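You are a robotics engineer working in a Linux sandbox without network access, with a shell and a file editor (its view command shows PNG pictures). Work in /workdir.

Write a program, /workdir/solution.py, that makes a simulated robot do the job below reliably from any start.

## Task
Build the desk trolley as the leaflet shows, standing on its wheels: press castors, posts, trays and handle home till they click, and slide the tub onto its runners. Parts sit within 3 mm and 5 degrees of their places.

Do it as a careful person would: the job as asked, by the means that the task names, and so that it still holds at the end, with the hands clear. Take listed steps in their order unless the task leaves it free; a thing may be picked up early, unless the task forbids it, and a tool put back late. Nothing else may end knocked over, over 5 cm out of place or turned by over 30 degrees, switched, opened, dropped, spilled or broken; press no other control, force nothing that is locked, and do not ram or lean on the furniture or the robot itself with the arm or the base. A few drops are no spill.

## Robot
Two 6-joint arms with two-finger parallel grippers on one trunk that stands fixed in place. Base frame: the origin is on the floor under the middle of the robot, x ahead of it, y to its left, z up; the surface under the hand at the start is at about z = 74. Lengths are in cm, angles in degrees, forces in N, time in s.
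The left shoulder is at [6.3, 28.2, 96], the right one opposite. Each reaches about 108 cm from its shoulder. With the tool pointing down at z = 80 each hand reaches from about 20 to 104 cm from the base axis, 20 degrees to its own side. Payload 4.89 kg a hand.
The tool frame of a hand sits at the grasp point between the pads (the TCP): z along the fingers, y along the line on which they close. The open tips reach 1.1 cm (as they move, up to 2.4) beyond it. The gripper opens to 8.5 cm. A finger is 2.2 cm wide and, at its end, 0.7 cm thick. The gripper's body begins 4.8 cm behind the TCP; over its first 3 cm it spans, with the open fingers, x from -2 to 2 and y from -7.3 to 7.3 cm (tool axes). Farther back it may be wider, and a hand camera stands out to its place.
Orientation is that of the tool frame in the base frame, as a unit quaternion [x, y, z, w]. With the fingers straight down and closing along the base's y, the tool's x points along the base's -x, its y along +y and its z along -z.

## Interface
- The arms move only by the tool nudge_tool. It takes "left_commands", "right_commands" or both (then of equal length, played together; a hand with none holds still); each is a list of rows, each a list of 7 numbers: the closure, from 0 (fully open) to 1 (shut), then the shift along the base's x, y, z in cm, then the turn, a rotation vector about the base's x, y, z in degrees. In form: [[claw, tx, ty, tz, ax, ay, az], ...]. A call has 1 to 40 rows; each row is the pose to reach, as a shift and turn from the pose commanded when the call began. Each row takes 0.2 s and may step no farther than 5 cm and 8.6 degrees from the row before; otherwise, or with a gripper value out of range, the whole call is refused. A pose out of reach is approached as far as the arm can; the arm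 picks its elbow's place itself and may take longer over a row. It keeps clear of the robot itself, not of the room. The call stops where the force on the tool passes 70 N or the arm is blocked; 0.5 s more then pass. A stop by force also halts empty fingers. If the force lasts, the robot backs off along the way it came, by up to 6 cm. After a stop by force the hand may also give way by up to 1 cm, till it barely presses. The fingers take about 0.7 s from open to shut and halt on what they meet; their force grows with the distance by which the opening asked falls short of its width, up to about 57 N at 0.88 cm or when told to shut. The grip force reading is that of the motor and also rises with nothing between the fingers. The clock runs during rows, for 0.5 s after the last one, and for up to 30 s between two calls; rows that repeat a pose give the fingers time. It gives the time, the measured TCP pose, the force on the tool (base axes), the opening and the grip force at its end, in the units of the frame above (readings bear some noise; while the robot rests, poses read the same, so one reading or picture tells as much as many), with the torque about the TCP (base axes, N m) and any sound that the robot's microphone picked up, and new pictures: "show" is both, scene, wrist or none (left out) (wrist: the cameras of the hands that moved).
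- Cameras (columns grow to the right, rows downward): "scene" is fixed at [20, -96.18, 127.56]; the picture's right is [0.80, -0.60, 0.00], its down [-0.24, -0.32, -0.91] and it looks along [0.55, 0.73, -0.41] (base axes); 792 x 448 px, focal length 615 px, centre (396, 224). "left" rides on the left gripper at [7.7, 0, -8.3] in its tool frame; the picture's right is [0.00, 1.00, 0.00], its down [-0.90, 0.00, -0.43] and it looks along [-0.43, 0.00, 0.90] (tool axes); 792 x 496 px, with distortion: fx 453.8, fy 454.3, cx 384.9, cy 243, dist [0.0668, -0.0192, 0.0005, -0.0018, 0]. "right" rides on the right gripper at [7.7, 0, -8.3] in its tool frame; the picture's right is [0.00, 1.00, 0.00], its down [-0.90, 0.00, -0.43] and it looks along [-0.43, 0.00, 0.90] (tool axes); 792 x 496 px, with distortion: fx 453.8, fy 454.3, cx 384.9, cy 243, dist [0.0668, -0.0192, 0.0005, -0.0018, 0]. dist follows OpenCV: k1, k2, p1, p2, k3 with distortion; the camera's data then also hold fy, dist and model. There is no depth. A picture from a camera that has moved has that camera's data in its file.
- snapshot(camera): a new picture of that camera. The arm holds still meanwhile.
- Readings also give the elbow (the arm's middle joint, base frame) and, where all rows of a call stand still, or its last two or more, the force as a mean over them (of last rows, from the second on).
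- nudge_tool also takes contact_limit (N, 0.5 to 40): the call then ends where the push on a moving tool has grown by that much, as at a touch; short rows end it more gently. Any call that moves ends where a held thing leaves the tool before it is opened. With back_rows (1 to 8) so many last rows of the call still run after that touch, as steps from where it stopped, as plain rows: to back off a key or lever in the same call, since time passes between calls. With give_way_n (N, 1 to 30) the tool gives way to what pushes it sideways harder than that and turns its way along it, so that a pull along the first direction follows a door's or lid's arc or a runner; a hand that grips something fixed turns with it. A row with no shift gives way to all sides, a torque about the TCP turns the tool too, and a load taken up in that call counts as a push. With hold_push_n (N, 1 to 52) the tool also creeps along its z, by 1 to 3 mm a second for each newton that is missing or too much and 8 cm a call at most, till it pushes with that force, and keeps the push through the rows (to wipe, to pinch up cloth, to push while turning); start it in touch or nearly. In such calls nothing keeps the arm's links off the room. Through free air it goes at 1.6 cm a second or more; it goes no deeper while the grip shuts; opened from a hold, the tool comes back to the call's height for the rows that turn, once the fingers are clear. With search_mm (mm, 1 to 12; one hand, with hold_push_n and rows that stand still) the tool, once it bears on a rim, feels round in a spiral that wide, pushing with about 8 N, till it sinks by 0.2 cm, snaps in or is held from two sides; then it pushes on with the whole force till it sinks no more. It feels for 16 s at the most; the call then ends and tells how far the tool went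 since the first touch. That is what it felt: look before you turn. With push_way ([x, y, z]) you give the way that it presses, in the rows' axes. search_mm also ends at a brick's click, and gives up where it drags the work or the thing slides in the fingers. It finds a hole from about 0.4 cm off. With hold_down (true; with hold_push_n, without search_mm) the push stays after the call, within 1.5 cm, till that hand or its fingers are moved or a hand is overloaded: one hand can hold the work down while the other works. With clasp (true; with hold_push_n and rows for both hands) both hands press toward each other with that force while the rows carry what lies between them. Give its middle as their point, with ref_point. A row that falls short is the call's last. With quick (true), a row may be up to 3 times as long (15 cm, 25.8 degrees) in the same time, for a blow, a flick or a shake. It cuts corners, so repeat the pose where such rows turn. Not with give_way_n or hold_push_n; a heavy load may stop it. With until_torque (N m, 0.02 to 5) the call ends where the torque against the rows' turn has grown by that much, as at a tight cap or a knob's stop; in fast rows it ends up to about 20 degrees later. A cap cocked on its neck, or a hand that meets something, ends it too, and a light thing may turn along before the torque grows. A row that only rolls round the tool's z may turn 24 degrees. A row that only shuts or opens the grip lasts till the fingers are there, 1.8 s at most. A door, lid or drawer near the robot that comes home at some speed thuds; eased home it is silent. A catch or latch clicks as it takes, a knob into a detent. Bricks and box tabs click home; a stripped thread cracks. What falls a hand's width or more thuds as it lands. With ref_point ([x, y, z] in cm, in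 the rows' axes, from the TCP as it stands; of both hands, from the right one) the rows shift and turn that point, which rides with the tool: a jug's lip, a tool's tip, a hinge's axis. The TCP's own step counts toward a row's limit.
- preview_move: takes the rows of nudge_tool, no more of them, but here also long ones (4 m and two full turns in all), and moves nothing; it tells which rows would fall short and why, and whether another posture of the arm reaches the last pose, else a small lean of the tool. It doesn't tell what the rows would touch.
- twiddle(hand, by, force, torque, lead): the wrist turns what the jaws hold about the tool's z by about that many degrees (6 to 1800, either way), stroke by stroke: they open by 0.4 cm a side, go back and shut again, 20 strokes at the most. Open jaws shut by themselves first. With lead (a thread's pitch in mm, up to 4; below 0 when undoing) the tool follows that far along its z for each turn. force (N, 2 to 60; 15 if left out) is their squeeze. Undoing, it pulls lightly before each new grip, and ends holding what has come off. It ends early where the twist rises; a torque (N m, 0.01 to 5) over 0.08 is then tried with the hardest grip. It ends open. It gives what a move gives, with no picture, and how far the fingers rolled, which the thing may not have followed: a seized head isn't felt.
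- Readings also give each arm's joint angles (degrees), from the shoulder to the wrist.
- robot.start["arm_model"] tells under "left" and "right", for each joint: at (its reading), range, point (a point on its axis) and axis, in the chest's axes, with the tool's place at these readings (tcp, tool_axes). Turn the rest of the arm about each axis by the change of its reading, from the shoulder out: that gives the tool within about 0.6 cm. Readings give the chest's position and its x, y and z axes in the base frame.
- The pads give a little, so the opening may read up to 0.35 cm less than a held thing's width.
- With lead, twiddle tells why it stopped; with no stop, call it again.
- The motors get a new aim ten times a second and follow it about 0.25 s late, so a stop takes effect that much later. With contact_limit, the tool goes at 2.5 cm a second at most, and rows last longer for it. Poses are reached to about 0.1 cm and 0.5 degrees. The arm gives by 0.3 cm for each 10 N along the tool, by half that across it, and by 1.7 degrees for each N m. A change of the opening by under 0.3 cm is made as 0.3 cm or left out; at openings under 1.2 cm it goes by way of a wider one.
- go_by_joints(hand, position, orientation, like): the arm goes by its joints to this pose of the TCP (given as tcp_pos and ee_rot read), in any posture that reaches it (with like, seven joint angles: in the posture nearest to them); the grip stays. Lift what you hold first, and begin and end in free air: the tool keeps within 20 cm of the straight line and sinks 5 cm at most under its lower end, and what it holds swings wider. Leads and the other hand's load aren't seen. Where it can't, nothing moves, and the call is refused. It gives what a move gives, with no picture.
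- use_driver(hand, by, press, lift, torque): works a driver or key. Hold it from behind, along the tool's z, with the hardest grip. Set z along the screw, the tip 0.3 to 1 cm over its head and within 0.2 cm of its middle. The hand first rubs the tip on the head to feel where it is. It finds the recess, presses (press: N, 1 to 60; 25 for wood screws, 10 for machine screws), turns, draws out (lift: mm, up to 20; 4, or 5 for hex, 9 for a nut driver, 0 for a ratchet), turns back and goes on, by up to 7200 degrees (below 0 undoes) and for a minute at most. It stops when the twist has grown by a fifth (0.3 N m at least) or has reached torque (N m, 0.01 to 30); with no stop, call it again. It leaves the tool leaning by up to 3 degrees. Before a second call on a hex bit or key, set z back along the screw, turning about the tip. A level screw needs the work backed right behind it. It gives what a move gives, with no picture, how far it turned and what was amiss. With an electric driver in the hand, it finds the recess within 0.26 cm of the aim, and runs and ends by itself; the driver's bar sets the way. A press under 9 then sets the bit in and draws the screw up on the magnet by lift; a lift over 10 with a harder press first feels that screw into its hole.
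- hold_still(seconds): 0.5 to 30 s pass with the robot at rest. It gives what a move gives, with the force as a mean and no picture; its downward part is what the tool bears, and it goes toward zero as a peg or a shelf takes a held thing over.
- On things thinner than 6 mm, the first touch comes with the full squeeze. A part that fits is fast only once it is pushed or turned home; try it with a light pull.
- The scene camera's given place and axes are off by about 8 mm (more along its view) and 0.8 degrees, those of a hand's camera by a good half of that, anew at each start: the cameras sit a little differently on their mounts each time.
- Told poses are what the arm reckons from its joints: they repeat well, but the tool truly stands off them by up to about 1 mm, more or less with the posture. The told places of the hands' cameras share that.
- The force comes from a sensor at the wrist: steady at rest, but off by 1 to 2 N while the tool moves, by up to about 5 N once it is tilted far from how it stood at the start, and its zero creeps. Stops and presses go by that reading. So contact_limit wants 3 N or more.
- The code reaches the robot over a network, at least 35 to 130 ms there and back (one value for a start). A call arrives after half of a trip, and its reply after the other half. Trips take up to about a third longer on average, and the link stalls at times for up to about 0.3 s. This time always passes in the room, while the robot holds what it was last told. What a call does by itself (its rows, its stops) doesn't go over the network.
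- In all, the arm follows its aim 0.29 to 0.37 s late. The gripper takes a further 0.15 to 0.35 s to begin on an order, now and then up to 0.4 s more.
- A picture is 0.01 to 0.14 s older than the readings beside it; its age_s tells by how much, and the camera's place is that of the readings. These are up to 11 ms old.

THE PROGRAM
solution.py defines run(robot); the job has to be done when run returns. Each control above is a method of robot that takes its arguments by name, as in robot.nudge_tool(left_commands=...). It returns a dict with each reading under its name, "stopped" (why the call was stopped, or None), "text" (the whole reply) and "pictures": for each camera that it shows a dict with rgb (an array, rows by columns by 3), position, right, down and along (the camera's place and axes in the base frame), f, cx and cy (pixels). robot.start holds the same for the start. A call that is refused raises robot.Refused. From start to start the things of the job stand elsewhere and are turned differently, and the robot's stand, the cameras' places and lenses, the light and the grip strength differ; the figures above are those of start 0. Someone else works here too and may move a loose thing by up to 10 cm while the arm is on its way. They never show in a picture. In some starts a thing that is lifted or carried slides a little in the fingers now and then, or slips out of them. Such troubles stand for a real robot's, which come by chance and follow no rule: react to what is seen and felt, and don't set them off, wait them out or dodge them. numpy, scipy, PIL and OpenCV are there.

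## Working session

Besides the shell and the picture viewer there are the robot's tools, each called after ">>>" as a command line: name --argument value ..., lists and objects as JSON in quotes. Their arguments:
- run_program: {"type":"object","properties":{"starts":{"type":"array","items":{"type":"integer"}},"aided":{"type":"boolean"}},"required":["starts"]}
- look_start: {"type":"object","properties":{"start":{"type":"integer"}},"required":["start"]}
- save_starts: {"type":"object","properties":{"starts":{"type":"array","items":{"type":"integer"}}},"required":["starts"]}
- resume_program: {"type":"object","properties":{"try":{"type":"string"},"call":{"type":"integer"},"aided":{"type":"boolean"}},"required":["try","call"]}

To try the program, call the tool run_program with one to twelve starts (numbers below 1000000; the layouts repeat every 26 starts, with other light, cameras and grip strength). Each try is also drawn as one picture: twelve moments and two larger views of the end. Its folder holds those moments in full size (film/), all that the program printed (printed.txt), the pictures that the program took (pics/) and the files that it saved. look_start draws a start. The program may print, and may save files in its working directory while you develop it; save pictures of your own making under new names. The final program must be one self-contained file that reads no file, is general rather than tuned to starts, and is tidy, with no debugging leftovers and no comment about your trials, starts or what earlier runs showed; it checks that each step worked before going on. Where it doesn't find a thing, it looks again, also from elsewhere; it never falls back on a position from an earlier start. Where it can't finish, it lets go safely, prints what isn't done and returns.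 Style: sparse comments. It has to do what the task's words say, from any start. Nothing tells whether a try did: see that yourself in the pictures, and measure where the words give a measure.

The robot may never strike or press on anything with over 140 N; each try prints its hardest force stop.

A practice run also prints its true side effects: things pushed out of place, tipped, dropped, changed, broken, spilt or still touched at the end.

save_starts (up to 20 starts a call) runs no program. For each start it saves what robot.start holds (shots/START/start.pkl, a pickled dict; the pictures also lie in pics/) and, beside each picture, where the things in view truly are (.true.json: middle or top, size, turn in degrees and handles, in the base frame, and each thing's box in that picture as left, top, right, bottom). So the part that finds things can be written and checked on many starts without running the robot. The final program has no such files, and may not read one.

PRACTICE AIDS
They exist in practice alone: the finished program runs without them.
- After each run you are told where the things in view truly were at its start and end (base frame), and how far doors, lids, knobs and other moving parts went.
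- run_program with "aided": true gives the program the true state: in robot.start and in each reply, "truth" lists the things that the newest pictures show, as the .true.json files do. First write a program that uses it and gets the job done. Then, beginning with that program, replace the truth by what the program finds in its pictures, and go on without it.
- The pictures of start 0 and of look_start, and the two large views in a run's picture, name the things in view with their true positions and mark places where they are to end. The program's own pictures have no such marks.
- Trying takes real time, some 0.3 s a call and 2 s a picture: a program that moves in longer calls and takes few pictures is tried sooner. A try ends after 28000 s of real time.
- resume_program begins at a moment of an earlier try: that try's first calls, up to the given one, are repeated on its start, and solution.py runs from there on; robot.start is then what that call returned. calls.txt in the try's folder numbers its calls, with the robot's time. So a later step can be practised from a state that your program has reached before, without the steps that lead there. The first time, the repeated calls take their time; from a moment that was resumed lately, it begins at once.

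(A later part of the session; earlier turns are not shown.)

```bash
cd /workdir; cat src/h_look.py
```

```text
# ---------------------------------------------------------------- taking stock

KIT = {"castor": 4, "post": 8, "shelf": 1, "top": 1, "handle": 1, "tub": 1}
SHAPES = {"castor": castor_shape(), "post": post_shape(), "shelf": tray_shape("shelf"), "top": tray_shape("top"),
          "handle": handle_shape(), "tub": tub_shape()}
SWIVEL = Shape().rod(0 * Z, (WHEELS_HIGH - STUB - 0.1) * Z, 2.4, 0, (0, 0))
STANDING = [0.5, 0.5, 0.08, 0.1, 0.1, 2]


def new_part(name, T=None):
    return Thing(name, SHAPES[name], T, (BLACK, GREY) if name == "castor" else (CREAM,))


def racked(thing):
    return thing.name == "post" and thing.T[2, 2] > 0.99 and abs(thing.T[2, 3] - TABLE - BLOCKS[0][2]) < 0.3


class Looker(Mover):
    """Keeps track of the loose parts, and of the trolley, whose axes are those of its base."""

    def __init__(self, robot):
        super().__init__(robot)
        self.trolley = Thing("base", tray_shape("base"))
        self.wanted = dict(KIT)
        self.table = self.leaflet = None
        self.holders, self.wheel_seats = [], []
        self.scatter = 0.0
        self.calibrated = self.rolled = self.upset = False

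    def parts(self, *names):
        return [thing for thing in self.things if thing.name in (names or KIT)]

    @property
    def upright(self):
        return self.trolley.T[2, 2] > 0

    @property
    def propped(self):
        return abs(self.trolley.T[2, 2]) < 0.997

    @property
    def deck(self):
        """The pose of the trolley's highest tray, in its axes."""
        return pose(None, TIER * (2 - self.wanted["shelf"] - self.wanted["top"]) * Z)

    def levelled(self, T):
        """The trolley's pose as it must be on the table: on its wheels, or on its rim."""
        level = flat(*T[:2, 3], TABLE + WHEELS_HIGH, heading(T[:3, 0]))
        return level if T[2, 2] > 0 else shifted(level, (RIM - WHEELS_HIGH) * Z) @ UPSIDE_DOWN

    def sweep(self):
        """Pictures of the whole table from above; from a little elsewhere each further time."""
        views, scatter, self.scatter = [], self.scatter, 3.0
        for arm, ys in ((self.right, (-8, -32, -56)), (self.left, (-6, 14, 34))):
            self.park(self.other(arm))
            self.spread(arm, OPEN)
            for x, y, pitch in [(70, y, 4) for y in ys] + [(97, y, 24) for y in ys[::-1]]:
                point = (x, y, TABLE) + scatter * self.random.uniform(-1, 1, 3)
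                poses = [self.drawn_in(arm, sighting(point, distance, 0.5 * arm.bearing(point), pitch))
                         for distance in (44, 49, 54)]
                free = self.clearance(arm, poses) > 1.5
                if free.any():
                    self.travel(arm, poses[int(free.argmax())])
                    views.append(self.look(arm))
        return views

    def circle(self, arm, point):
        """Pictures of one spot from many sides, with the hand rolled both ways."""
        views = []
        for distance, yaw, pitch, roll in ((30, 0, 15, 0), (29, 0, 20, 85), (27, 40, 42, 0), (23, 0, 40, 0),
                                           (27, -40, 42, 0), (29, 0, 20, -85), (25, 0, 0, 0)):
            poses = [sighting(point, distance + back, arm.bearing(point) + yaw, pitch + more, roll)
                     for back in (0, 4, 8) for more in (0, 8, 16, 24)]
            free = self.clearance(arm, poses) > 1.5
            if free.any():
                self.travel(arm, poses[int(free.argmax())])
                views.append(self.look(arm))
        return views

    def calibrate(self):
        """Finds how the hand cameras sit on their mounts, from pictures of the trays."""
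        room = Thing("room", Shape().box((45, -95, 60), (130, 70, 86), 0).box((90, -50, 60), (130, 35, 90), 0)
                     .box((96, -50, 60), (130, 35, 102), 0), np.eye(4))
        self.things, self.holders = [room], []
        for arm in self.arms:
            arm.camera = Camera()
        trays = [self.trolley, new_part("shelf"), new_part("top")]
        wide = self.sweep()
        found = find_trays(wide, trays, (), [0.6, 0.6, 0.8, 0.05, 0.05, 4], 1)
        if not found:
            raise Trouble("the three trays are not in view")
        for tray, fit in zip(trays, found):
            tray.T = resting(tray.shape, fit.T)
        room.reshape(Shape().box((45, -95, 60), (130, 70, 85), 0))
        self.things = [room, find_table(wide)[1]]
        close = []
        for arm in (self.left, self.right):
            self.park(self.other(arm))
            close += self.circle(arm, self.trolley.middle)
        self.align_cameras(trays, wide, close)
        self.table, self.leaflet = find_table(wide)
        self.things = [self.table, self.leaflet, self.trolley]
        self.take_stock(wide + close)
        self.calibrated = True

    def align_cameras(self, trays, wide, close):
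        mounts = [kind(arm.camera) for arm in self.arms for kind in (Mount, Offset)]
        fits = [tray.fit([1, 1, 0.02, 0.05, 0.05, 3]) for tray in trays]
        for fit, tray in zip(fits, trays):
            fit.views = wide + close if tray is self.trolley else best_views(wide, tray, 4)
        adjust(wide + close, fits, ((30, True), (22, True)) + COARSE + FINE[2:], mounts)
        for fit, tray in zip(fits, trays):
            tray.T = fit.T
        if fits[0].score < TRUSTED:
            raise Trouble("the cameras don't agree on the base")

    def find_trolley(self, views):
        """It stands or lies level, unless the base has dropped on something while it was being turned over."""
        trolley, bare = self.trolley, self.wanted["post"] == KIT["post"]
        may_lean = self.upset and bare and not self.wanted["castor"]
        trolley.T = self.levelled(trolley.T)
        others = bodies(self.things, trolley)
        if confirm(views, trolley, STANDING, others, least=PLAIN if may_lean else TRUSTED):
            return
        sides = [np.eye(4)] * (not self.wanted["castor"]) + [UPSIDE_DOWN] * bare
        trays, body, fits = self.parts(*LARGE), trolley.core[trolley.core[:, 2] > 0][::2], []
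        for side in sides:
            height = self.levelled(side)[2, 3] - TABLE + (2.2 + self.deck[2, 3]) * (side[2, 2] > 0)
            spots = [T @ side for T in find_rectangles(views, (20.9, 13.9), height, (CREAM,), 3, trays)]
            spots += search(views, trolley, body, trolley.middle[:2], 22, spun([side[:3, :3]], 5)[:36], (0,), 2,
                            trays, 0.6)
            for T in spots:
                poses = [self.levelled(T @ flat(0, 0, 0, yaw)) for yaw in (0, 180)]
                poses.sort(key=lambda T: apart(T, trolley.T)[1])
                fits.append(best_fit(views, trolley, poses[:2 - self.wanted["top"]], LYING, others))
        lying = [thing for thing in trays if thing.middle[2] < TABLE + 4]
        fits = [fit for fit in fits if room_for(trolley, [fit.T], lying)[0] > -0.9]
        best = max(fits, key=lambda fit: fit.score - apart(fit.T, trolley.T)[0] / 100 + (fit.score > TRUSTED),
                   default=trolley.fit(LYING))
        if may_lean and best.score < PLAIN:
            tilted = fit_tumbled(views, trolley, best.T[:2, 3], self.holders + self.parts())
            if tilted.score > max(best.score, TRUSTED) + 0.1:
                best = tilted
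        if best.score <= TRUSTED:
            raise Trouble("the trolley is not in view")
        trolley.T = best.T
        self.rolled |= self.upright

    def take_stock(self, views):
        """Checks the things that are known against the views, and seeks the parts that are missing."""
        there = lambda thing: thing.name != "castor" and confirm(views, thing, LYING, bodies(self.things, thing))
        stood, riders = self.trolley.T, []
        for thing in self.holders + self.parts():
            if not there(thing):
                self.things.remove(thing)
                riders += [thing] * bool(room_for(thing, [thing.T], [self.trolley])[0] < 0)
        self.holders = [thing for thing in self.holders if thing in self.things]
        self.find_trolley(views)
        for thing in riders:
            thing.T = self.trolley.T @ inv(stood) @ thing.T
            if thing.name in KIT and there(thing):
                self.things.append(thing)
        missing = lambda name: self.wanted[name] - len(self.parts(name))
        known = lambda: self.things[1:]
        trays = [new_part(name) for name in ("shelf", "top") if missing(name)]
        for tray, fit in zip(trays, find_trays(views, trays, known()) if trays else ()):
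            self.note(tray.name, fit)
        if missing("tub"):
            self.note("tub", find_tub(views, new_part("tub"), known()))
        for size in BLOCKS:
            if all(holder.size != size for holder in self.holders):
                found = find_block(views, size, known())
                self.holders += found
                self.things += found
                if found and size == BLOCKS[0]:
                    self.things += find_racked_posts(views, found[0], known())[:max(missing("post"), 0)]
        for corner in CORNERS:
            if missing("post") > 0 and self.upright:
                seat = self.trolley.T @ self.deck @ pose(None, corner + (RIM + 0.4) * Z)
                self.note("post", find_in_socket(views, new_part("post"), seat, known()))
        free = open_table(self.table, self.leaflet)
        for name in ("handle", "post"):
            while missing(name) > 0 and self.note(name, find_slender(views, new_part(name), known(), free)):
                pass
        for tray in [new_part("shelf", self.trolley.T @ self.deck)] + self.parts(*LARGE):
            while missing("post") > 0 and self.note("post", find_inside(views, new_part("post"), tray, known())):
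                pass
        for name in (*LARGE, "handle", "post"):
            if missing(name) > 0:
                self.seek(name, cream_spots(views, known(), free))
        if missing("castor") > 0:
            self.things += find_castors(views, known() + self.wheels(), free, missing("castor"))
        if missing("castor") > 0:
            self.seek("castor", dark_spots(views, known() + self.wheels(), free, 3))

    def seek(self, name, spots):
        """Looks from close by at spots that have the colour of a missing part."""
        for xy in spots:
            if len(self.parts(name)) < self.wanted[name]:
                R, shape = turn(Y, 0 if name in LARGE else 90), SHAPES[name]
                self.things.append(new_part(name, resting(shape, pose(R, (*xy, 0) - R @ shape.middle))))
                try:
                    self.examine(self.things[-1])
                except Trouble:
                    self.things.pop()

    def wheels(self):
        return [Thing("wheel", SWIVEL, self.trolley.T @ seat, (BLACK, GREY)) for seat in self.wheel_seats]

    def note(self, name, fit):
        if fit and fit.score > TRUSTED:
            self.things.append(new_part(name, fit.T))
            return True

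    def watch(self, arm, P, but=None, eyes=(), pitches=(38, 52, 64, 75), distances=(23, 29, 36)):
        """A picture with the points in sight, taken from another side than the eyes."""
        centre = P.mean(0)
        poses = np.array([sighting(centre, distance, arm.bearing(centre) + yaw, pitch)
                          for distance in distances for pitch in pitches for yaw in range(-105, 106, 15)])
        lenses = (poses @ LENS)[:, :3, 3]
        cost = arm.strain(poses) + np.linalg.norm(lenses - centre, axis=1) / 20
        cost += np.linalg.norm(poses[:, :3, 3] - arm.T[:3, 3], axis=1) / 80
        for eye in eyes:
            cost += 1.5 * (unit(lenses - centre) @ unit(eye - centre)) ** 2
        other = self.other(arm)
        things = self.around(arm, [] if other.grasp else [other])
        screens = [(inv(thing.T), thing) for thing in things if thing is not but and thing is not self.table]
        queue = [(cost[k], False, k) for k in np.nonzero(np.isfinite(cost))[0]]
        heapq.heapify(queue)
        tries = 0
        while queue and tries < 6:
            value, judged, k = heapq.heappop(queue)
            if not judged:
                hidden = np.zeros(len(P), bool)
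                for back, thing in screens:
                    eye, Q = apply(back, lenses[k]), apply(back, P)
                    if thing.crate.hides(eye, Q).any():
                        hidden |= thing.shape.hides(eye, Q)
                heapq.heappush(queue, (value + 3 * hidden.mean(), True, k))
            elif self.clearance(arm, poses[[k]], things, care=4)[0] > 3:
                tries += 1
                if self.route(arm, poses[k], things)[0]:
                    self.travel(arm, poses[k])
                    return self.look(arm)
        raise Trouble("there is no free place to look from")

    def nearer(self, thing):
        return min(self.arms, key=lambda arm: math.dist(arm.shoulder, thing.middle))

    def inspect(self, thing):
        """A closer look before a part is taken; a large one needs it only once something has gone wrong."""
        if not racked(thing) and (thing.name not in LARGE or self.upset):
            self.examine(thing)

    def examine(self, thing):
        """Finds from close by how a part lies."""
        arm, views, P = self.nearer(thing), [], apply(thing.T, thing.core[::1 + len(thing.core) // 40])
        distances = (19, 24, 31) if thing.name == "castor" else (36, 42) if thing.name in LARGE else (23, 29, 36)
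        for pitches in ((10, 25, 40), (45, 58), (45, 58)):
            views.append(self.watch(arm, P, thing, [view.eye for view in views], pitches, distances))
        rest = [other for other in self.things[1:] if other is not thing]
        if thing.name == "castor":
            return self.inspect_castors(views, thing)
        if thing.name in LARGE:
            thing.T = fit_fallen(views, thing, rest).T
        if not confirm(views, thing, LOOSE, bodies(rest)):
            thing.T = fit_loose(views, thing, thing.middle[:2], rest).T
            if not confirm(views, thing, LOOSE, bodies(rest), FINE):
                raise Trouble(f"the {thing.name} is not where it was")
        if thing.name == "post" and thing.T[2, 2] < 0.99:
            thing.T = pose(frame(thing.T[:3, 2], np.cross(Z, thing.T[:3, 2])), thing.T[:3, 3])

    def inspect_castors(self, views, first):
        """Finds a castor afresh, and with it those that lie close by."""
        off = lambda castor, spot=first.middle: math.dist(castor.middle, spot)
        near = sorted((castor for castor in self.parts("castor") if off(castor) < 6), key=off)
        known = [thing for thing in self.things[1:] if thing not in near] + self.wheels()
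        free = open_table(self.table, self.leaflet) & (np.linalg.norm(PLAN - first.middle[:2], axis=2) < 7)
        found = find_castors(views, known, free, len(near))
        if not found:
            raise Trouble("the castor is not where it was")
        unseen = sorted(near, key=lambda old: min(off(new, old.middle) for new in found))[len(found):]
        for old, new in zip([castor for castor in near if castor not in unseen], sorted(found, key=off)):
            old.T = new.T
        if first in unseen:
            raise Trouble("the castor is not where it was")

    def locate_trolley(self, arm):
        corners = apply(self.levelled(self.trolley.T), CORNERS)
        self.find_trolley([self.watch(arm, corners, self.trolley, pitches=(15, 28, 40), distances=(29, 34, 40))])
```

```bash
cd /workdir; cat src/i_grasp.py
```

```text
# ---------------------------------------------------------------- taking hold

class Grasp:
    """A tool pose in a part's axes. A castor held by its wheel swings, so it has other such poses later."""

    def __init__(self, T, width, opening, cost=0.0, later=None):
        self.T, self.width, self.opening, self.cost = T, width, opening, cost
        self.swings, self.later = bool(later), later or [(0.0, T)]
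        self.back = 6.0

    def run_up(self, T):
        return [backed(T, share * self.back) for share in (0, 0.25, 0.5, 1)]


def grasp_of(arm):
    """The grasp in which the arm has its load now."""
    return Grasp(inv(arm.hold), arm.grasp.width, arm.grasp.opening)


def jaws(point, closing, lean, depth, way=-Z):
    """The tool pose that has the point between its pads, depth beyond the TCP."""
    R = frame(way, closing) @ turn(Y, -lean)
    return pose(R, point - depth * R[:, 2])


def fan(point, closing, leans, depths, width, opening, cost=0.0, way=-Z, fussy=1 / 60):
    """Grasps that share a closing line; the first lean and depth are the best."""
    return [Grasp(jaws(point, side * closing, lean, depth, way), width, opening,
                  cost + fussy * abs(lean - leans[0]) + 0.4 * abs(depth - depths[0]))
            for side in (1, -1) for lean in leans for depth in depths]


def castor_grasps():
    grasps = []
    for side, depth, opening in itertools.product((Y, -Y), (1.3, 1.8, 2.3), (4.2, 3.4)):
        later = [(abs(lean - 25) / 80, jaws(AXLE, side, lean, depth)) for lean in (25, 10, 40, -10, -25)]
        grasps += [Grasp(jaws(AXLE, side, lean, depth), WHEEL_WIDTH, opening, 0.6 * depth - 0.4 * opening + 0.9, later)
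                   for lean in range(0, 360, 12)]
    grasps += [Grasp(swung(grasp.T, turn(grasp.T[:3, 0], tilt), AXLE), WHEEL_WIDTH, 4.2, grasp.cost + 2, grasp.later)
               for grasp in grasps if grasp.opening > 4 for tilt in (-12, 12)]
    leans = [side * lean for lean in range(35, 126, 10) for side in (1, -1)]
    grasps += fan(AXLE + 0.05 * X, X, leans, (1.2, 1.7, 2.2), 3.1, 4.6, 1.0, fussy=0)
    for z, spin in itertools.product((0, -0.5), (0, 65, 90, 115)):
        grasps += fan(z * Z, turn(Z, spin) @ Y, leans, (1.6, 1.9), 1.45, 2.4, 1.5, fussy=0)
    return grasps


def post_grasps():
    """By the upper end, for pressing it in."""
    return [grasp for spin in range(0, 180, 15) for below, cost in ((1.2, 0), (2.6, 0.5))
            for grasp in fan((POST - below) * Z, turn(Z, spin) @ Y, (30, 20, 40, 50, 58), (0, 0.8, 1.6, 2.3),
                             2.0, 3.6, cost)]


def cross_grasps():
    """Across a post that lies with its x axis down, for taking it out of a tight spot."""
    return [Grasp(jaws(z * Z, k * turn(Z, spin) @ Y, k * (90 + lean), 1.6 + abs(lean) / 62), 2.0, opening,
                  2.4 - opening / 2 + abs(z - 4) / 8)
            for k, spin, opening in itertools.product((1, -1), (0, 10, -10, 22, -22), (3.4, 2.7))
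            for z in (4, 2.3, 5.8, 0.9, 7.4, -0.2, 8.6) for lean in (0, 20, -20, 40, -40, 55)
            if -0.3 < z - lean / 50 < 8.7]


def wall_grasps(point, closing, cost=0.0):
    return fan(np.array(point), closing, (10, -5, 25, -20, 35, -35, 45), (1.7, 2.1, 2.5), WALL, 3.0, cost,
               fussy=1 / 120)


def tray_grasps():
    long = [((x, k * (WALL_Y - WALL / 2), 1.4), Y, abs(x) / 15) for k in (1, -1) for x in (-5, -2.5, 0, 2.5, 5)]
    short = [((k * (WALL_X - WALL / 2), y, 1.4), X, 1.0) for k in (1, -1) for y in (-1.5, 0, 1.5)]
    return [grasp for spot in long + short for grasp in wall_grasps(*spot)]


def bar_grasps(rolls, leans, places, depths):
    return [grasp for roll in rolls for y in places
            for grasp in fan(BAR + y * Y, turn(Y, roll) @ X, leans, depths, 1.58, 3.4, abs(y) / 8,
                             turn(Y, roll) @ -Z, 1 / 120)]


def leg_grasps():
    """By one leg of the handle, which leaves its bar to the other hand."""
    collar, bend = LEG[0] - 0.6 * Z, (LEG[1] + LEG[2]) / 2
    spots = [(bend, 1.6, 0)] + [(collar, 2.02, spin) for spin in (0, 30, -30, 60, -60)]
    return [grasp for side in (np.eye(3), MIRROR) for spot, width, spin in spots
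            for grasp in fan(spot @ side, turn(Z, spin) @ Y, range(0, 360, 15), (1.0, 1.4, 1.7, 2.1), width, 3.4,
                             2 - width + abs(spin) / 30, fussy=0)]


def base_grasps(places=(0, 2, -2), leans=(0, 6, -6, 12, -12, 24, -24), ends=()):
    """Over the floor and the rim of a long side or of an end, from beside it."""
    spots = [((x, k * (WALL_Y - 1.5), RIM / 2), -k * Y, abs(x) / 5) for k in (1, -1) for x in places]
    spots += [((k * (WALL_X - 1.5), y, RIM / 2), -k * X, 1.0) for k in (1, -1) for y in ends]
    grasps = [grasp for point, way, cost in spots
              for grasp in fan(np.array(point), Z, leans, (1.2, 1.7), 2.55, 4.6, cost, way)]
    for grasp in grasps:
        grasp.back = 3.6
    return grasps


def stand_off(lean):
    """How far from a surface the middle of the leaning fingertips keeps, so that their corner is clear of it."""
    return 0.7 + 1.1 * abs(np.sin(np.radians(lean)))


def touches(point, width, way=-Z):
    """The fingertips a little above a point, ready to press it."""
    return [Grasp(jaws(point - stand_off(lean) * way, turn(Z, spin) @ Y, lean, fingertip(width), way),
                  width, width, abs(lean) / 25) for spin in range(0, 360, 15) for lean in (0, 8, 16, 25)]


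def rubs(post, way):
    """The fingertips a little above a lying post, ready to slide or roll it that way."""
    along, side = post.T[:3, 2], np.cross(Z, way)
    leans = (0, 15, -15, 30, -30, 45, -45) if abs(way @ along) > 0.5 else (0,)
    return [Grasp(inv(post.T) @ jaws(post.middle + by * along + 0.2 * way + (1 + stand_off(lean)) * Z,
                                     k * side, lean, fingertip(0.6)), 0.6, 0.6, abs(lean) / 30 + abs(by) / 4)
            for k in (1, -1) for lean in leans for by in (0, 1.5, -1.5, 3, -2.5)]


def nudges(way):
    """Tool poses with the open fingertips at the tub's wall, to push it that way."""
    for lean, side in itertools.product(np.radians((40, 50, 30)), (-X, X)):
        cos, sin = np.cos(lean), np.sin(lean)
        yield jaws(1.4 * Z - TUB_WALL * way - 1.1 * (cos * way + sin * Z), side * way[1], 0, fingertip(4.5),
                   sin * way - cos * Z)


POST_GRASPS = post_grasps()
GRASPS = {"castor": castor_grasps(), "post": POST_GRASPS + cross_grasps(), "shelf": tray_grasps(), "top": tray_grasps(),
          "handle": leg_grasps(),
          "base": base_grasps((0, 2, -2, 4, -4), (0, 12, -12, 24, -24, 36, -36, 48, -48), (0, 1.5, -1.5)),
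          "tub": [grasp for k in (1, -1) for x in (0, 2, -2)
                  for grasp in wall_grasps((x, k * 5.9, 2.4), Y, abs(x) / 6)]}


def slant(poses):
    """A cost for tools that don't point down."""
    return (np.degrees(np.arccos(np.clip(-poses[:, 2, 2], -1, 1))) / 60) ** 2


Plan = collections.namedtuple("Plan", "cost arm grasp hold goal", defaults=[None] * 4)


class Handler(Looker):
    """Takes things up and puts them down. With whim, it doesn't stick to the easiest grasp."""

    whim = 0.0

    def choose(self, thing, grasps, goals=None, arms=None, extra=(), skip=(), held=False, suits=None):
        """The easiest free grasp with which the thing can be set into one of the goals, given as (cost, pose)."""
        known = {}

        def tightness(arm, grasp, T, placing):
            key = arm, grasp.opening, placing, (T.round(3) + 0.0).tobytes()
            if key not in known:
                things = self.around(arm, [self.other(arm), thing, *skip]) + list(extra)
                poses = grasp.run_up(T)
                room = self.clearance(arm, poses[:1], things, grasp.opening, 1.0)[0]
                if room > 0:
                    lifts = [shifted(T, up * Z) for up in (1.5, 4)]
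                    room = self.clearance(arm, poses + lifts, things, grasp.opening, 1.0).min()
                if room > 0 and not placing:
                    room = min(room, self.clearance(arm, poses, [thing], grasp.opening, 1.0).min())
                known[key] = np.inf if room < 0.17 else 2 * max(0.6 - room, 0)
            return known[key]

        picks = thing.T @ np.array([grasp.T for grasp in grasps])
        options = []
        for arm in arms or self.arms:
            first = np.array([grasp.cost for grasp in grasps]) + (0 if held else arm.strain(picks) + slant(picks))
            whim = self.whim * self.random.random(len(grasps))
            options += [(cost + whim[k], arm, k) for k, cost in enumerate(first) if cost < 5]
        best = Plan(np.inf)
        for cost, arm, k in sorted(options, key=lambda option: option[0]):
            if cost >= best.cost:
                break
            grasp, ends = grasps[k], [(0.0, grasps[k].T, None)]
            if goals:
                ends = [(a + b, hold, j) for a, hold in grasp.later for j, (b, _) in enumerate(goals)]
                tools = np.array([goals[j][1] @ hold for _, hold, j in ends])
                more = np.array([end[0] for end in ends]) + arm.strain(tools) + slant(tools)
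                ends = [(more[n], *ends[n][1:]) for n in np.argsort(more) if cost + more[n] < best.cost]
            if ends and not held:
                cost += tightness(arm, grasp, picks[k], False)
            if suits and cost < best.cost and not suits(arm, picks[k]):
                continue
            for more, hold, j in ends:
                if cost + more >= best.cost:
                    break
                total = cost + more + (tightness(arm, grasp, goals[j][1] @ hold, True) if goals else 0)
                if total < best.cost:
                    best = Plan(total, arm, grasp, hold, j)
        return best if best.arm else None

    def approach(self, arm, thing, grasp, spread):
        """Brings the open fingers round the thing, after a last look at it."""
        self.spread(arm, grasp.opening)
        self.make_way(arm, [backed(thing.T @ grasp.T, by) for by in (-3, 0, 3)])
        self.travel(arm, backed(thing.T @ grasp.T, grasp.back))
        if not confirm([self.look(arm)], thing, spread, bodies(self.things, thing)):
            raise Trouble(f"the {thing.name} is not where it was")
        other = self.other(arm)
        if other.load is thing:
            other.hold = inv(other.T) @ thing.T
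        T = thing.T @ grasp.T
        if self.clearance(arm, grasp.run_up(T)[:-1], width=grasp.opening, care=1).min() < 0:
            raise Trouble(f"there is no room for the fingers at the {thing.name}")
        if self.settle(arm, backed(T, min(4, grasp.back))):
            self.slide(arm, T, 0.8, 6)
        if apart(arm.T, T)[0] > 0.3:
            self.slide(arm, backed(T, grasp.back))
            raise Trouble(f"the fingers didn't get to the {thing.name}")

    def seize(self, arm, thing, grasp, spread):
        self.approach(arm, thing, grasp, spread)
        self.close(arm, thing, grasp)

    def close(self, arm, thing, grasp):
        arm.grasp = grasp
        self.spread(arm, 0)
        if abs(arm.width - grasp.width) > 0.2 + 0.06 * grasp.width:
            self.let_go(arm)
            raise Trouble(f"the fingers missed the {thing.name}")

    def take(self, arm, thing, grasp):
        may_tilt = thing.name == "castor" or self.other(arm).load
        self.seize(arm, thing, grasp, [0.3, 0.3, 0.1, 1, 1, 3] if may_tilt else [0.4, 0.4, 0.08, 0.3, 0.3, 2])
        arm.load, arm.hold, arm.held_width = thing, inv(arm.T) @ thing.T, arm.width
        arm.lay = np.eye(3) if thing.name in LARGE else thing.T[:3, :3]

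    def pick(self, arm, thing, grasp):
        self.take(arm, thing, grasp)
        self.shift(arm, 4 * Z, 1.5)

    def let_go(self, arm):
        grasp, arm.grasp, arm.load = arm.grasp, None, None
        self.spread(arm, grasp.opening)
        far = next((by for by in (6, 5, 4) if self.clearance(arm, [backed(arm.aim, by)], [])[0] > 0), 3.5)
        ways = [backed(arm.aim, far), shifted(arm.aim, 6 * Z), shifted(backed(arm.aim, 4), 4 * Z)]
        rooms = [self.clearance(arm, course(arm.side, arm.aim, T, 1.0), width=arm.gap).min() for T in ways]
        self.slide(arm, ways[int(np.argmax(np.array(rooms) + (0.2, 0, 0)))], 2.0)

    def set_down(self, arm, T):
        """Lowers the load to that pose, or till it touches, and lets go."""
        goal = T @ inv(arm.hold)
        self.travel(arm, shifted(goal, 3.5 * Z))
        self.slide(arm, shifted(goal, -0.3 * Z), 0.35, 5)
        self.relax(arm)
        arm.load.T, arm.load = T, None
        self.spread(arm, arm.width + 0.4)
        self.let_go(arm)

    def elbow_room(self, things):
        """For each cell of the plan: how far it is from the things and from the table's edges."""
        free = (open_table(self.table, self.leaflet) & (PLAN[..., 0] > self.table.edge + 2)).astype(np.uint8)
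        free = cv2.dilate(free, np.ones((1, 11), np.uint8))
        for thing in things:
            cv2.fillConvexPoly(free, cv2.convexHull(cells(thing.corners())[:, ::-1].copy()), 0)
        return CELL * cv2.distanceTransform(free, cv2.DIST_L2, 5)

    def spots_for(self, arm, avoid):
        """Free places for the load on the table, the easiest first. A post lies or stands, the rest lies as before."""
        thing, lays = arm.load, [(0.0, arm.lay)]
        if thing.name == "post":
            lays = [(0.0, frame(X, Y) @ frame(Z, np.cross(Z, arm.hold[2, :3])).T), (1.5, np.eye(3))]
        if thing.name == "handle":
            lays.append((1.5, thing.T[:3, :3]))
        room = self.elbow_room([other for other in self.things[2:] if other is not thing] + list(avoid))
        spots, balls = PLAN[::4, ::4][room[::4, ::4] > 2], filling(thing.shape, 0.8)
        poses, costs = [], []
        for (first, lay), yaw in itertools.product(lays, range(-165, 181, 15)):
            R = turn(Z, yaw) @ lay
            T = np.tile(resting(thing.shape, pose(R, -R @ np.mean(thing.bounds, 0))), (len(spots), 1, 1))
            under = apply(T[0], balls[:, :3])[:, :2] + spots[:, None]
            gap = (room[tuple(np.moveaxis(cells(under), 2, 0))] - balls[:, 3]).min(1)
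            T[:, :2, 3] += spots
            tools = T @ inv(arm.hold)
            cost = first + arm.strain(tools) + slant(tools) + np.linalg.norm(spots - thing.middle[:2], axis=1) / 40
            cost += apart(tools[0], arm.T)[1] / 300 + np.maximum(4.5 - gap, 0) ** 2 / 5
            cost += self.whim * self.random.random()
            poses += list(T[gap > 0.8])
            costs += list(cost[gap > 0.8])
        return distinct((poses[k] for k in np.argsort(costs)[:np.isfinite(costs).sum()]), 60, 6, 20)

    def put_aside(self, arm, avoid=(), serves=None):
        """Lays the load on a free spot of the table; if it can, on one that serves."""
        thing, spots = arm.load, self.spots_for(arm, avoid)
        grasp = grasp_of(arm)
        for rise in (0.4, 1.6):
            free = [T for T in spots if self.choose(thing, [grasp], [(0.0, shifted(T, rise * Z))], [arm], held=True)]
            if free:
                return self.set_down(arm, next(filter(serves or np.any, free), free[0]))
        raise Trouble(f"there is no free spot for the {thing.name}")

    def hand_over(self, giver, grasps, goals=None):
        """Passes the load to the other hand, in a grasp that serves one of the goals."""
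        taker, thing = self.other(giver), giver.load
        giving, balls = Thing("hand", hand_shape(3.4), inv(giver.hold)), filling(hand_shape(3.4), 0.3)
        fits = lambda grasp: min((giving.distance(apply(T, balls[:, :3]), 3) - balls[:, 3]).min()
                                 for T in grasp.run_up(grasp.T))
        plans = [self.choose(thing, [grasp], goals, [taker], held=True)
                 for grasp in grasps if grasp.cost < 0.4 and fits(grasp) > 1]
        places = np.tile(np.eye(4), (20000, 1, 1))
        places[:, :3, :3] = Rotation.random(len(places), self.random).as_matrix()
        places[:, :3, 3] = self.random.uniform((self.table.edge + 10, -45, 84), (self.table.edge + 22, 30, 112),
                                               (len(places), 3))
        gives = places @ inv(giver.hold)
        first = giver.strain(gives) + slant(gives) + (places[:, 2, 3] - TABLE) / 20
        rest, free = self.around(giver, [taker, thing]), first < 4
        for by in (0, 6):
            free[free] = self.clearance(giver, gives[free] @ pose(None, -by * Z), rest) > 2.5
        places, gives, first = places[free], gives[free], first[free]
        options = []
        for plan in filter(None, plans):
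            takes = places @ plan.grasp.T
            cost = first + plan.cost + taker.strain(takes) + slant(takes)
            options += [(cost[k], k, plan) for k in np.argsort(cost)[:150] if np.isfinite(cost[k])]
        for _, k, plan in sorted(options, key=lambda option: option[0])[:1500]:
            give, take = giver.grasp.run_up(gives[k]), plan.grasp.run_up(places[k] @ plan.grasp.T)
            if (self.clearance(taker, take, rest, 3.4).min() > 2.5
                    and self.clearance(taker, take, giver.things(give[0], 3.4), 3.4).min() > 0.8
                    and self.clearance(giver, give, taker.things(take[0], 3.4), 3.4).min() > 0.8
                    and self.route(giver, gives[k], rest)[0]):
                break
        else:
            raise Trouble(f"there is no room to pass the {thing.name} on")
        self.travel(giver, gives[k])
        self.measure(giver)
        self.take(taker, thing, plan.grasp)
        taker.lay = giver.lay
        self.let_go(giver)
        return plan

    def seen_hold(self, arm):
        """How the load sits in the hand, by that hand's camera alone: enough to follow a change."""
        thing = arm.load
        fit = thing.fit([0.15, 0.03, 0.15, 1.5, 1.5, 0.3], axes=arm.T[:3, :3], pivot=apply(inv(arm.hold), 1.2 * Z))
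        return inv(arm.T) @ adjust([self.look(arm)], [fit], CLOSE, others=bodies(self.things, thing)).T

    def measure(self, arm, spots=(), helps=1):
        """Finds afresh how the load sits in the hand and, with spots on it to watch, where the trolley stands."""
        helper, thing = self.other(arm), arm.load
        P = apply(thing.T, thing.core[::1 + len(thing.core) // 12])
        P = np.vstack([P, *itertools.islice(itertools.cycle(spots), len(P) // 2)])
        self.pause()
        views = [self.look(arm)]
        if helps == 1:
            views.append(self.watch(helper, P, thing, [views[0].eye]))
        for _ in range(helps if helps > 1 else 0):
            views.append(self.watch(helper, P, thing, [view.eye for view in views[1:]], (64, 75, 84)))
        swings = arm.grasp.swings
        if swings:
            thing.T = thing.T @ about_axle(arm.swing)
        pivot = AXLE if swings else apply(inv(arm.hold), 1.2 * Z)
        fit = thing.fit([0.3, 0.06, 0.3, 2.5, 8 if swings else 4, 1.5], axes=arm.T[:3, :3], pivot=pivot)
        found = lambda by: refit(views, fit.at(swung(thing.T, turn(arm.T[:3, 1], by), apply(thing.T, pivot))),
                                 bodies(self.things, thing))
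        fits = [found(0)]
        if fits[0].score < 0.55 and thing.name != "castor":  # it may have swung far between the pads
            best = max((found(by) for by in (-60, -40, -20, 20, 40, 60)), key=SCORE)
            if best.score > fits[0].score + 0.1:
                fits, fit = [best], fit.at(best.T)
        if len(spots):
            self.trolley.T = self.levelled(self.trolley.T)
            others = bodies([other for other in self.things if other is not thing], self.trolley)
            fits = register(views, [fit, self.trolley.fit(STANDING)], others)
        if min(fit.score for fit in fits) < TRUSTED:
            raise Trouble(f"the {thing.name} or the trolley is not where it was")
        for body, fit in zip((thing, self.trolley), fits):
            body.T = fit.T
        if swings:
            arm.swing = np.degrees(np.arctan2(-thing.T[2, 0], thing.T[2, 2]))
            thing.T = thing.T @ about_axle(-arm.swing)
        arm.hold = inv(arm.T) @ thing.T
```

View /workdir/runs/105_start497/film.png

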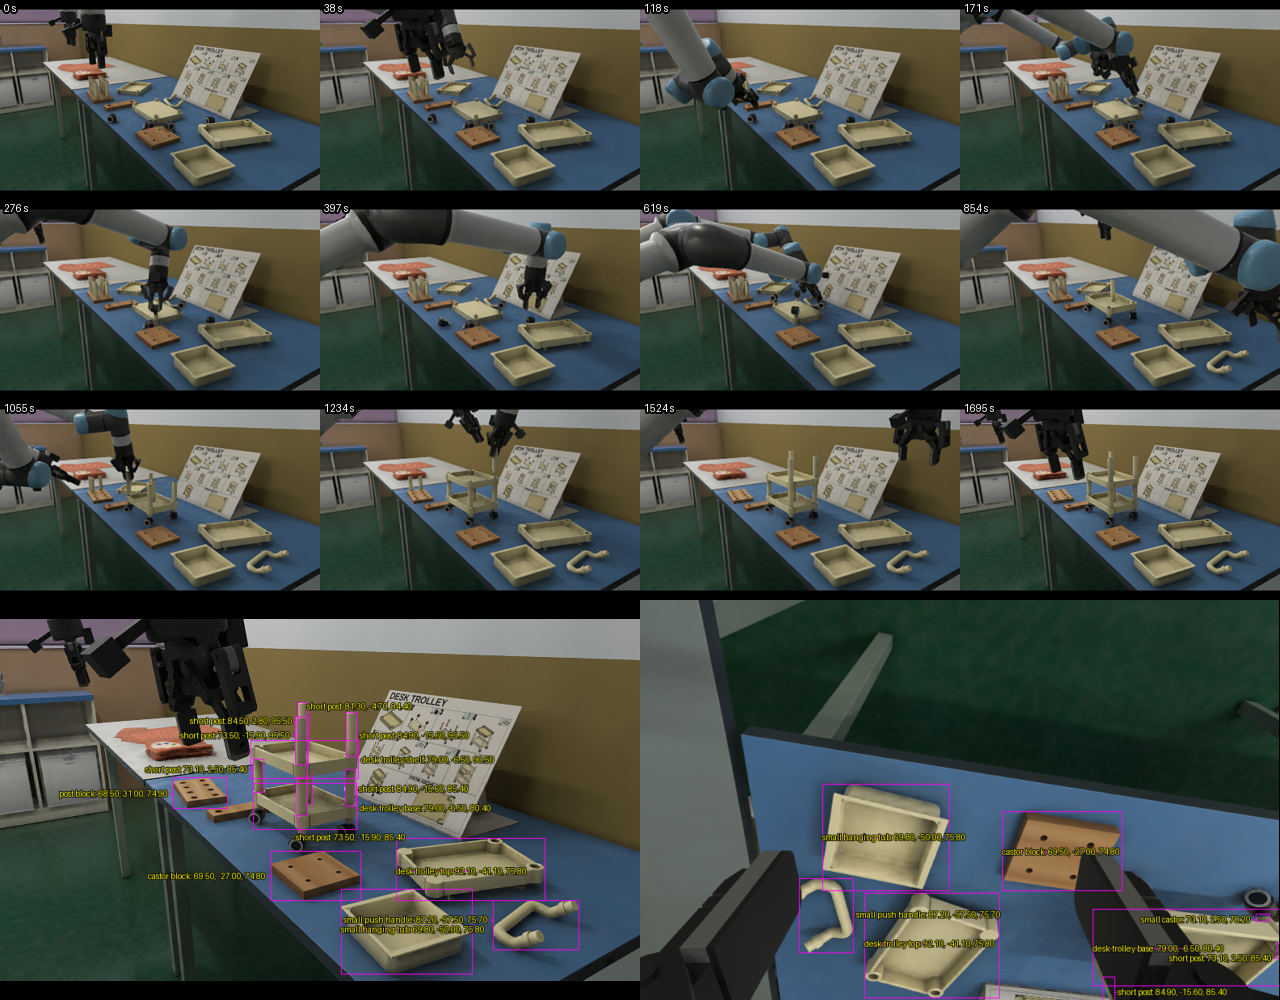

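```bash
cd /workdir; python3 - <<'E'
import cv2,numpy as np
ims=[cv2.imread(f'runs/105_start497/film/{n}.png') for n in ('07_854s','08_1055s','09_1234s')]
print(ims[0].shape)
cv2.imwrite('tmp/a.png',np.hstack([cv2.resize(im[100:330,220:520],None,fx=2.2,fy=2.2,interpolation=cv2.INTER_CUBIC) for im in ims]))
E
awk '{ if ($2>780 && $2<900) print }' runs/105_start497/calls.txt | tr '\n' ';' | cut -c1-2500; sed -n 1,445p src/g_find.py | grep -n "^def "
```

```text
(400, 640, 3)
423 780.7 s nudge_tool;424 780.9 s snapshot;425 782.2 s nudge_tool;426 783.3 s nudge_tool;427 784.4 s nudge_tool;428 786.9 s nudge_tool;429 788.7 s nudge_tool;430 790.0 s nudge_tool;431 791.5 s nudge_tool;432 792.8 s nudge_tool;433 796.0 s nudge_tool;434 797.7 s nudge_tool;435 799.2 s nudge_tool;436 801.2 s nudge_tool;437 805.9 s nudge_tool;438 806.0 s snapshot;439 808.0 s nudge_tool;440 808.2 s snapshot;441 810.3 s nudge_tool;442 810.4 s snapshot;443 812.2 s nudge_tool;444 812.3 s snapshot;445 814.2 s nudge_tool;446 814.3 s snapshot;447 816.4 s nudge_tool;448 816.5 s snapshot;449 819.8 s nudge_tool;450 821.9 s nudge_tool;451 825.1 s nudge_tool;452 825.2 s snapshot;453 826.9 s nudge_tool;454 827.0 s snapshot;455 829.1 s nudge_tool;456 829.2 s snapshot;457 830.9 s nudge_tool;458 831.0 s snapshot;459 832.7 s nudge_tool;460 832.7 s snapshot;461 834.8 s nudge_tool;462 834.9 s snapshot;463 853.8 s nudge_tool;464 853.8 s snapshot;465 857.5 s nudge_tool;466 857.6 s snapshot;467 864.1 s nudge_tool;468 864.2 s snapshot;469 867.2 s nudge_tool;470 870.8 s nudge_tool;471 876.0 s nudge_tool;472 879.5 s nudge_tool;473 879.6 s snapshot;474 881.0 s nudge_tool;475 882.0 s nudge_tool;476 883.1 s nudge_tool;477 885.6 s nudge_tool;478 887.6 s nudge_tool;479 888.9 s nudge_tool;480 890.4 s nudge_tool;481 891.8 s nudge_tool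;482 895.7 s nudge_tool;483 897.0 s nudge_tool;484 898.0 s hold_still;485 898.1 s snapshot;
8:def cells(P):
12:def share(views, P, colours, ignore=(), known=()):
35:def level(height):
39:def solidity(views, P, colours, ignore=(), known=()):
44:def open_table(table, leaflet):
53:def disc(radius):
59:def peaks(values, least, spacing, most):
67:def beyond(size, yaw):
74:def find_rectangles(views, size, height, colours, most, known=(), ignore=(BLACK,)):
89:def depth_along(shape, up):
93:def lowest(shape, R):
97:def resting(shape, T, height=0.0):
101:def best_views(views, thing, most, others=()):
108:def best_fit(views, thing, poses, spread, others=(), most=3):
118:def bodies(things, but=None):
123:def presence(views, thing, others=()):
134:def confirm(views, thing, spread, others=(), plan=COARSE, least=TRUSTED):
146:def search(views, thing, points, xy, radius, rotations, heights, most, known, size=0.3):
175:def find_table(views):
199:def tray_poses(tray, T):
205:def find_trays(views, trays, known=(), spread=LYING, most_views=3):
216:def find_tub(views, tub, known):
225:def find_block(views, size, known):
236:def find_racked_posts(views, rack, known):
243:def spun(axes, step):
255:def fit_loose(views, thing, xy, known):
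262:def fit_fallen(views, thing, known):
272:def fit_tumbled(views, base, xy, known):
284:def cream_spots(views, known, free):
289:def find_slender(views, thing, known, free):
299:def twin_edges(views, floor, size, others):
320:def find_inside(views, post, tray, known):
332:def find_in_socket(views, post, seat, known):
346:def castor_skin():
360:def castor_at(R, centre):
364:def castor_likeness(views, rotations, centres, others):
386:def sharing_wheel(T):
393:def ground(xy, others):
399:def fit_castor(views, xy, free, others, taken):
428:def dark_spots(views, known, free, most):
433:def find_castors(views, known, free, most):
```

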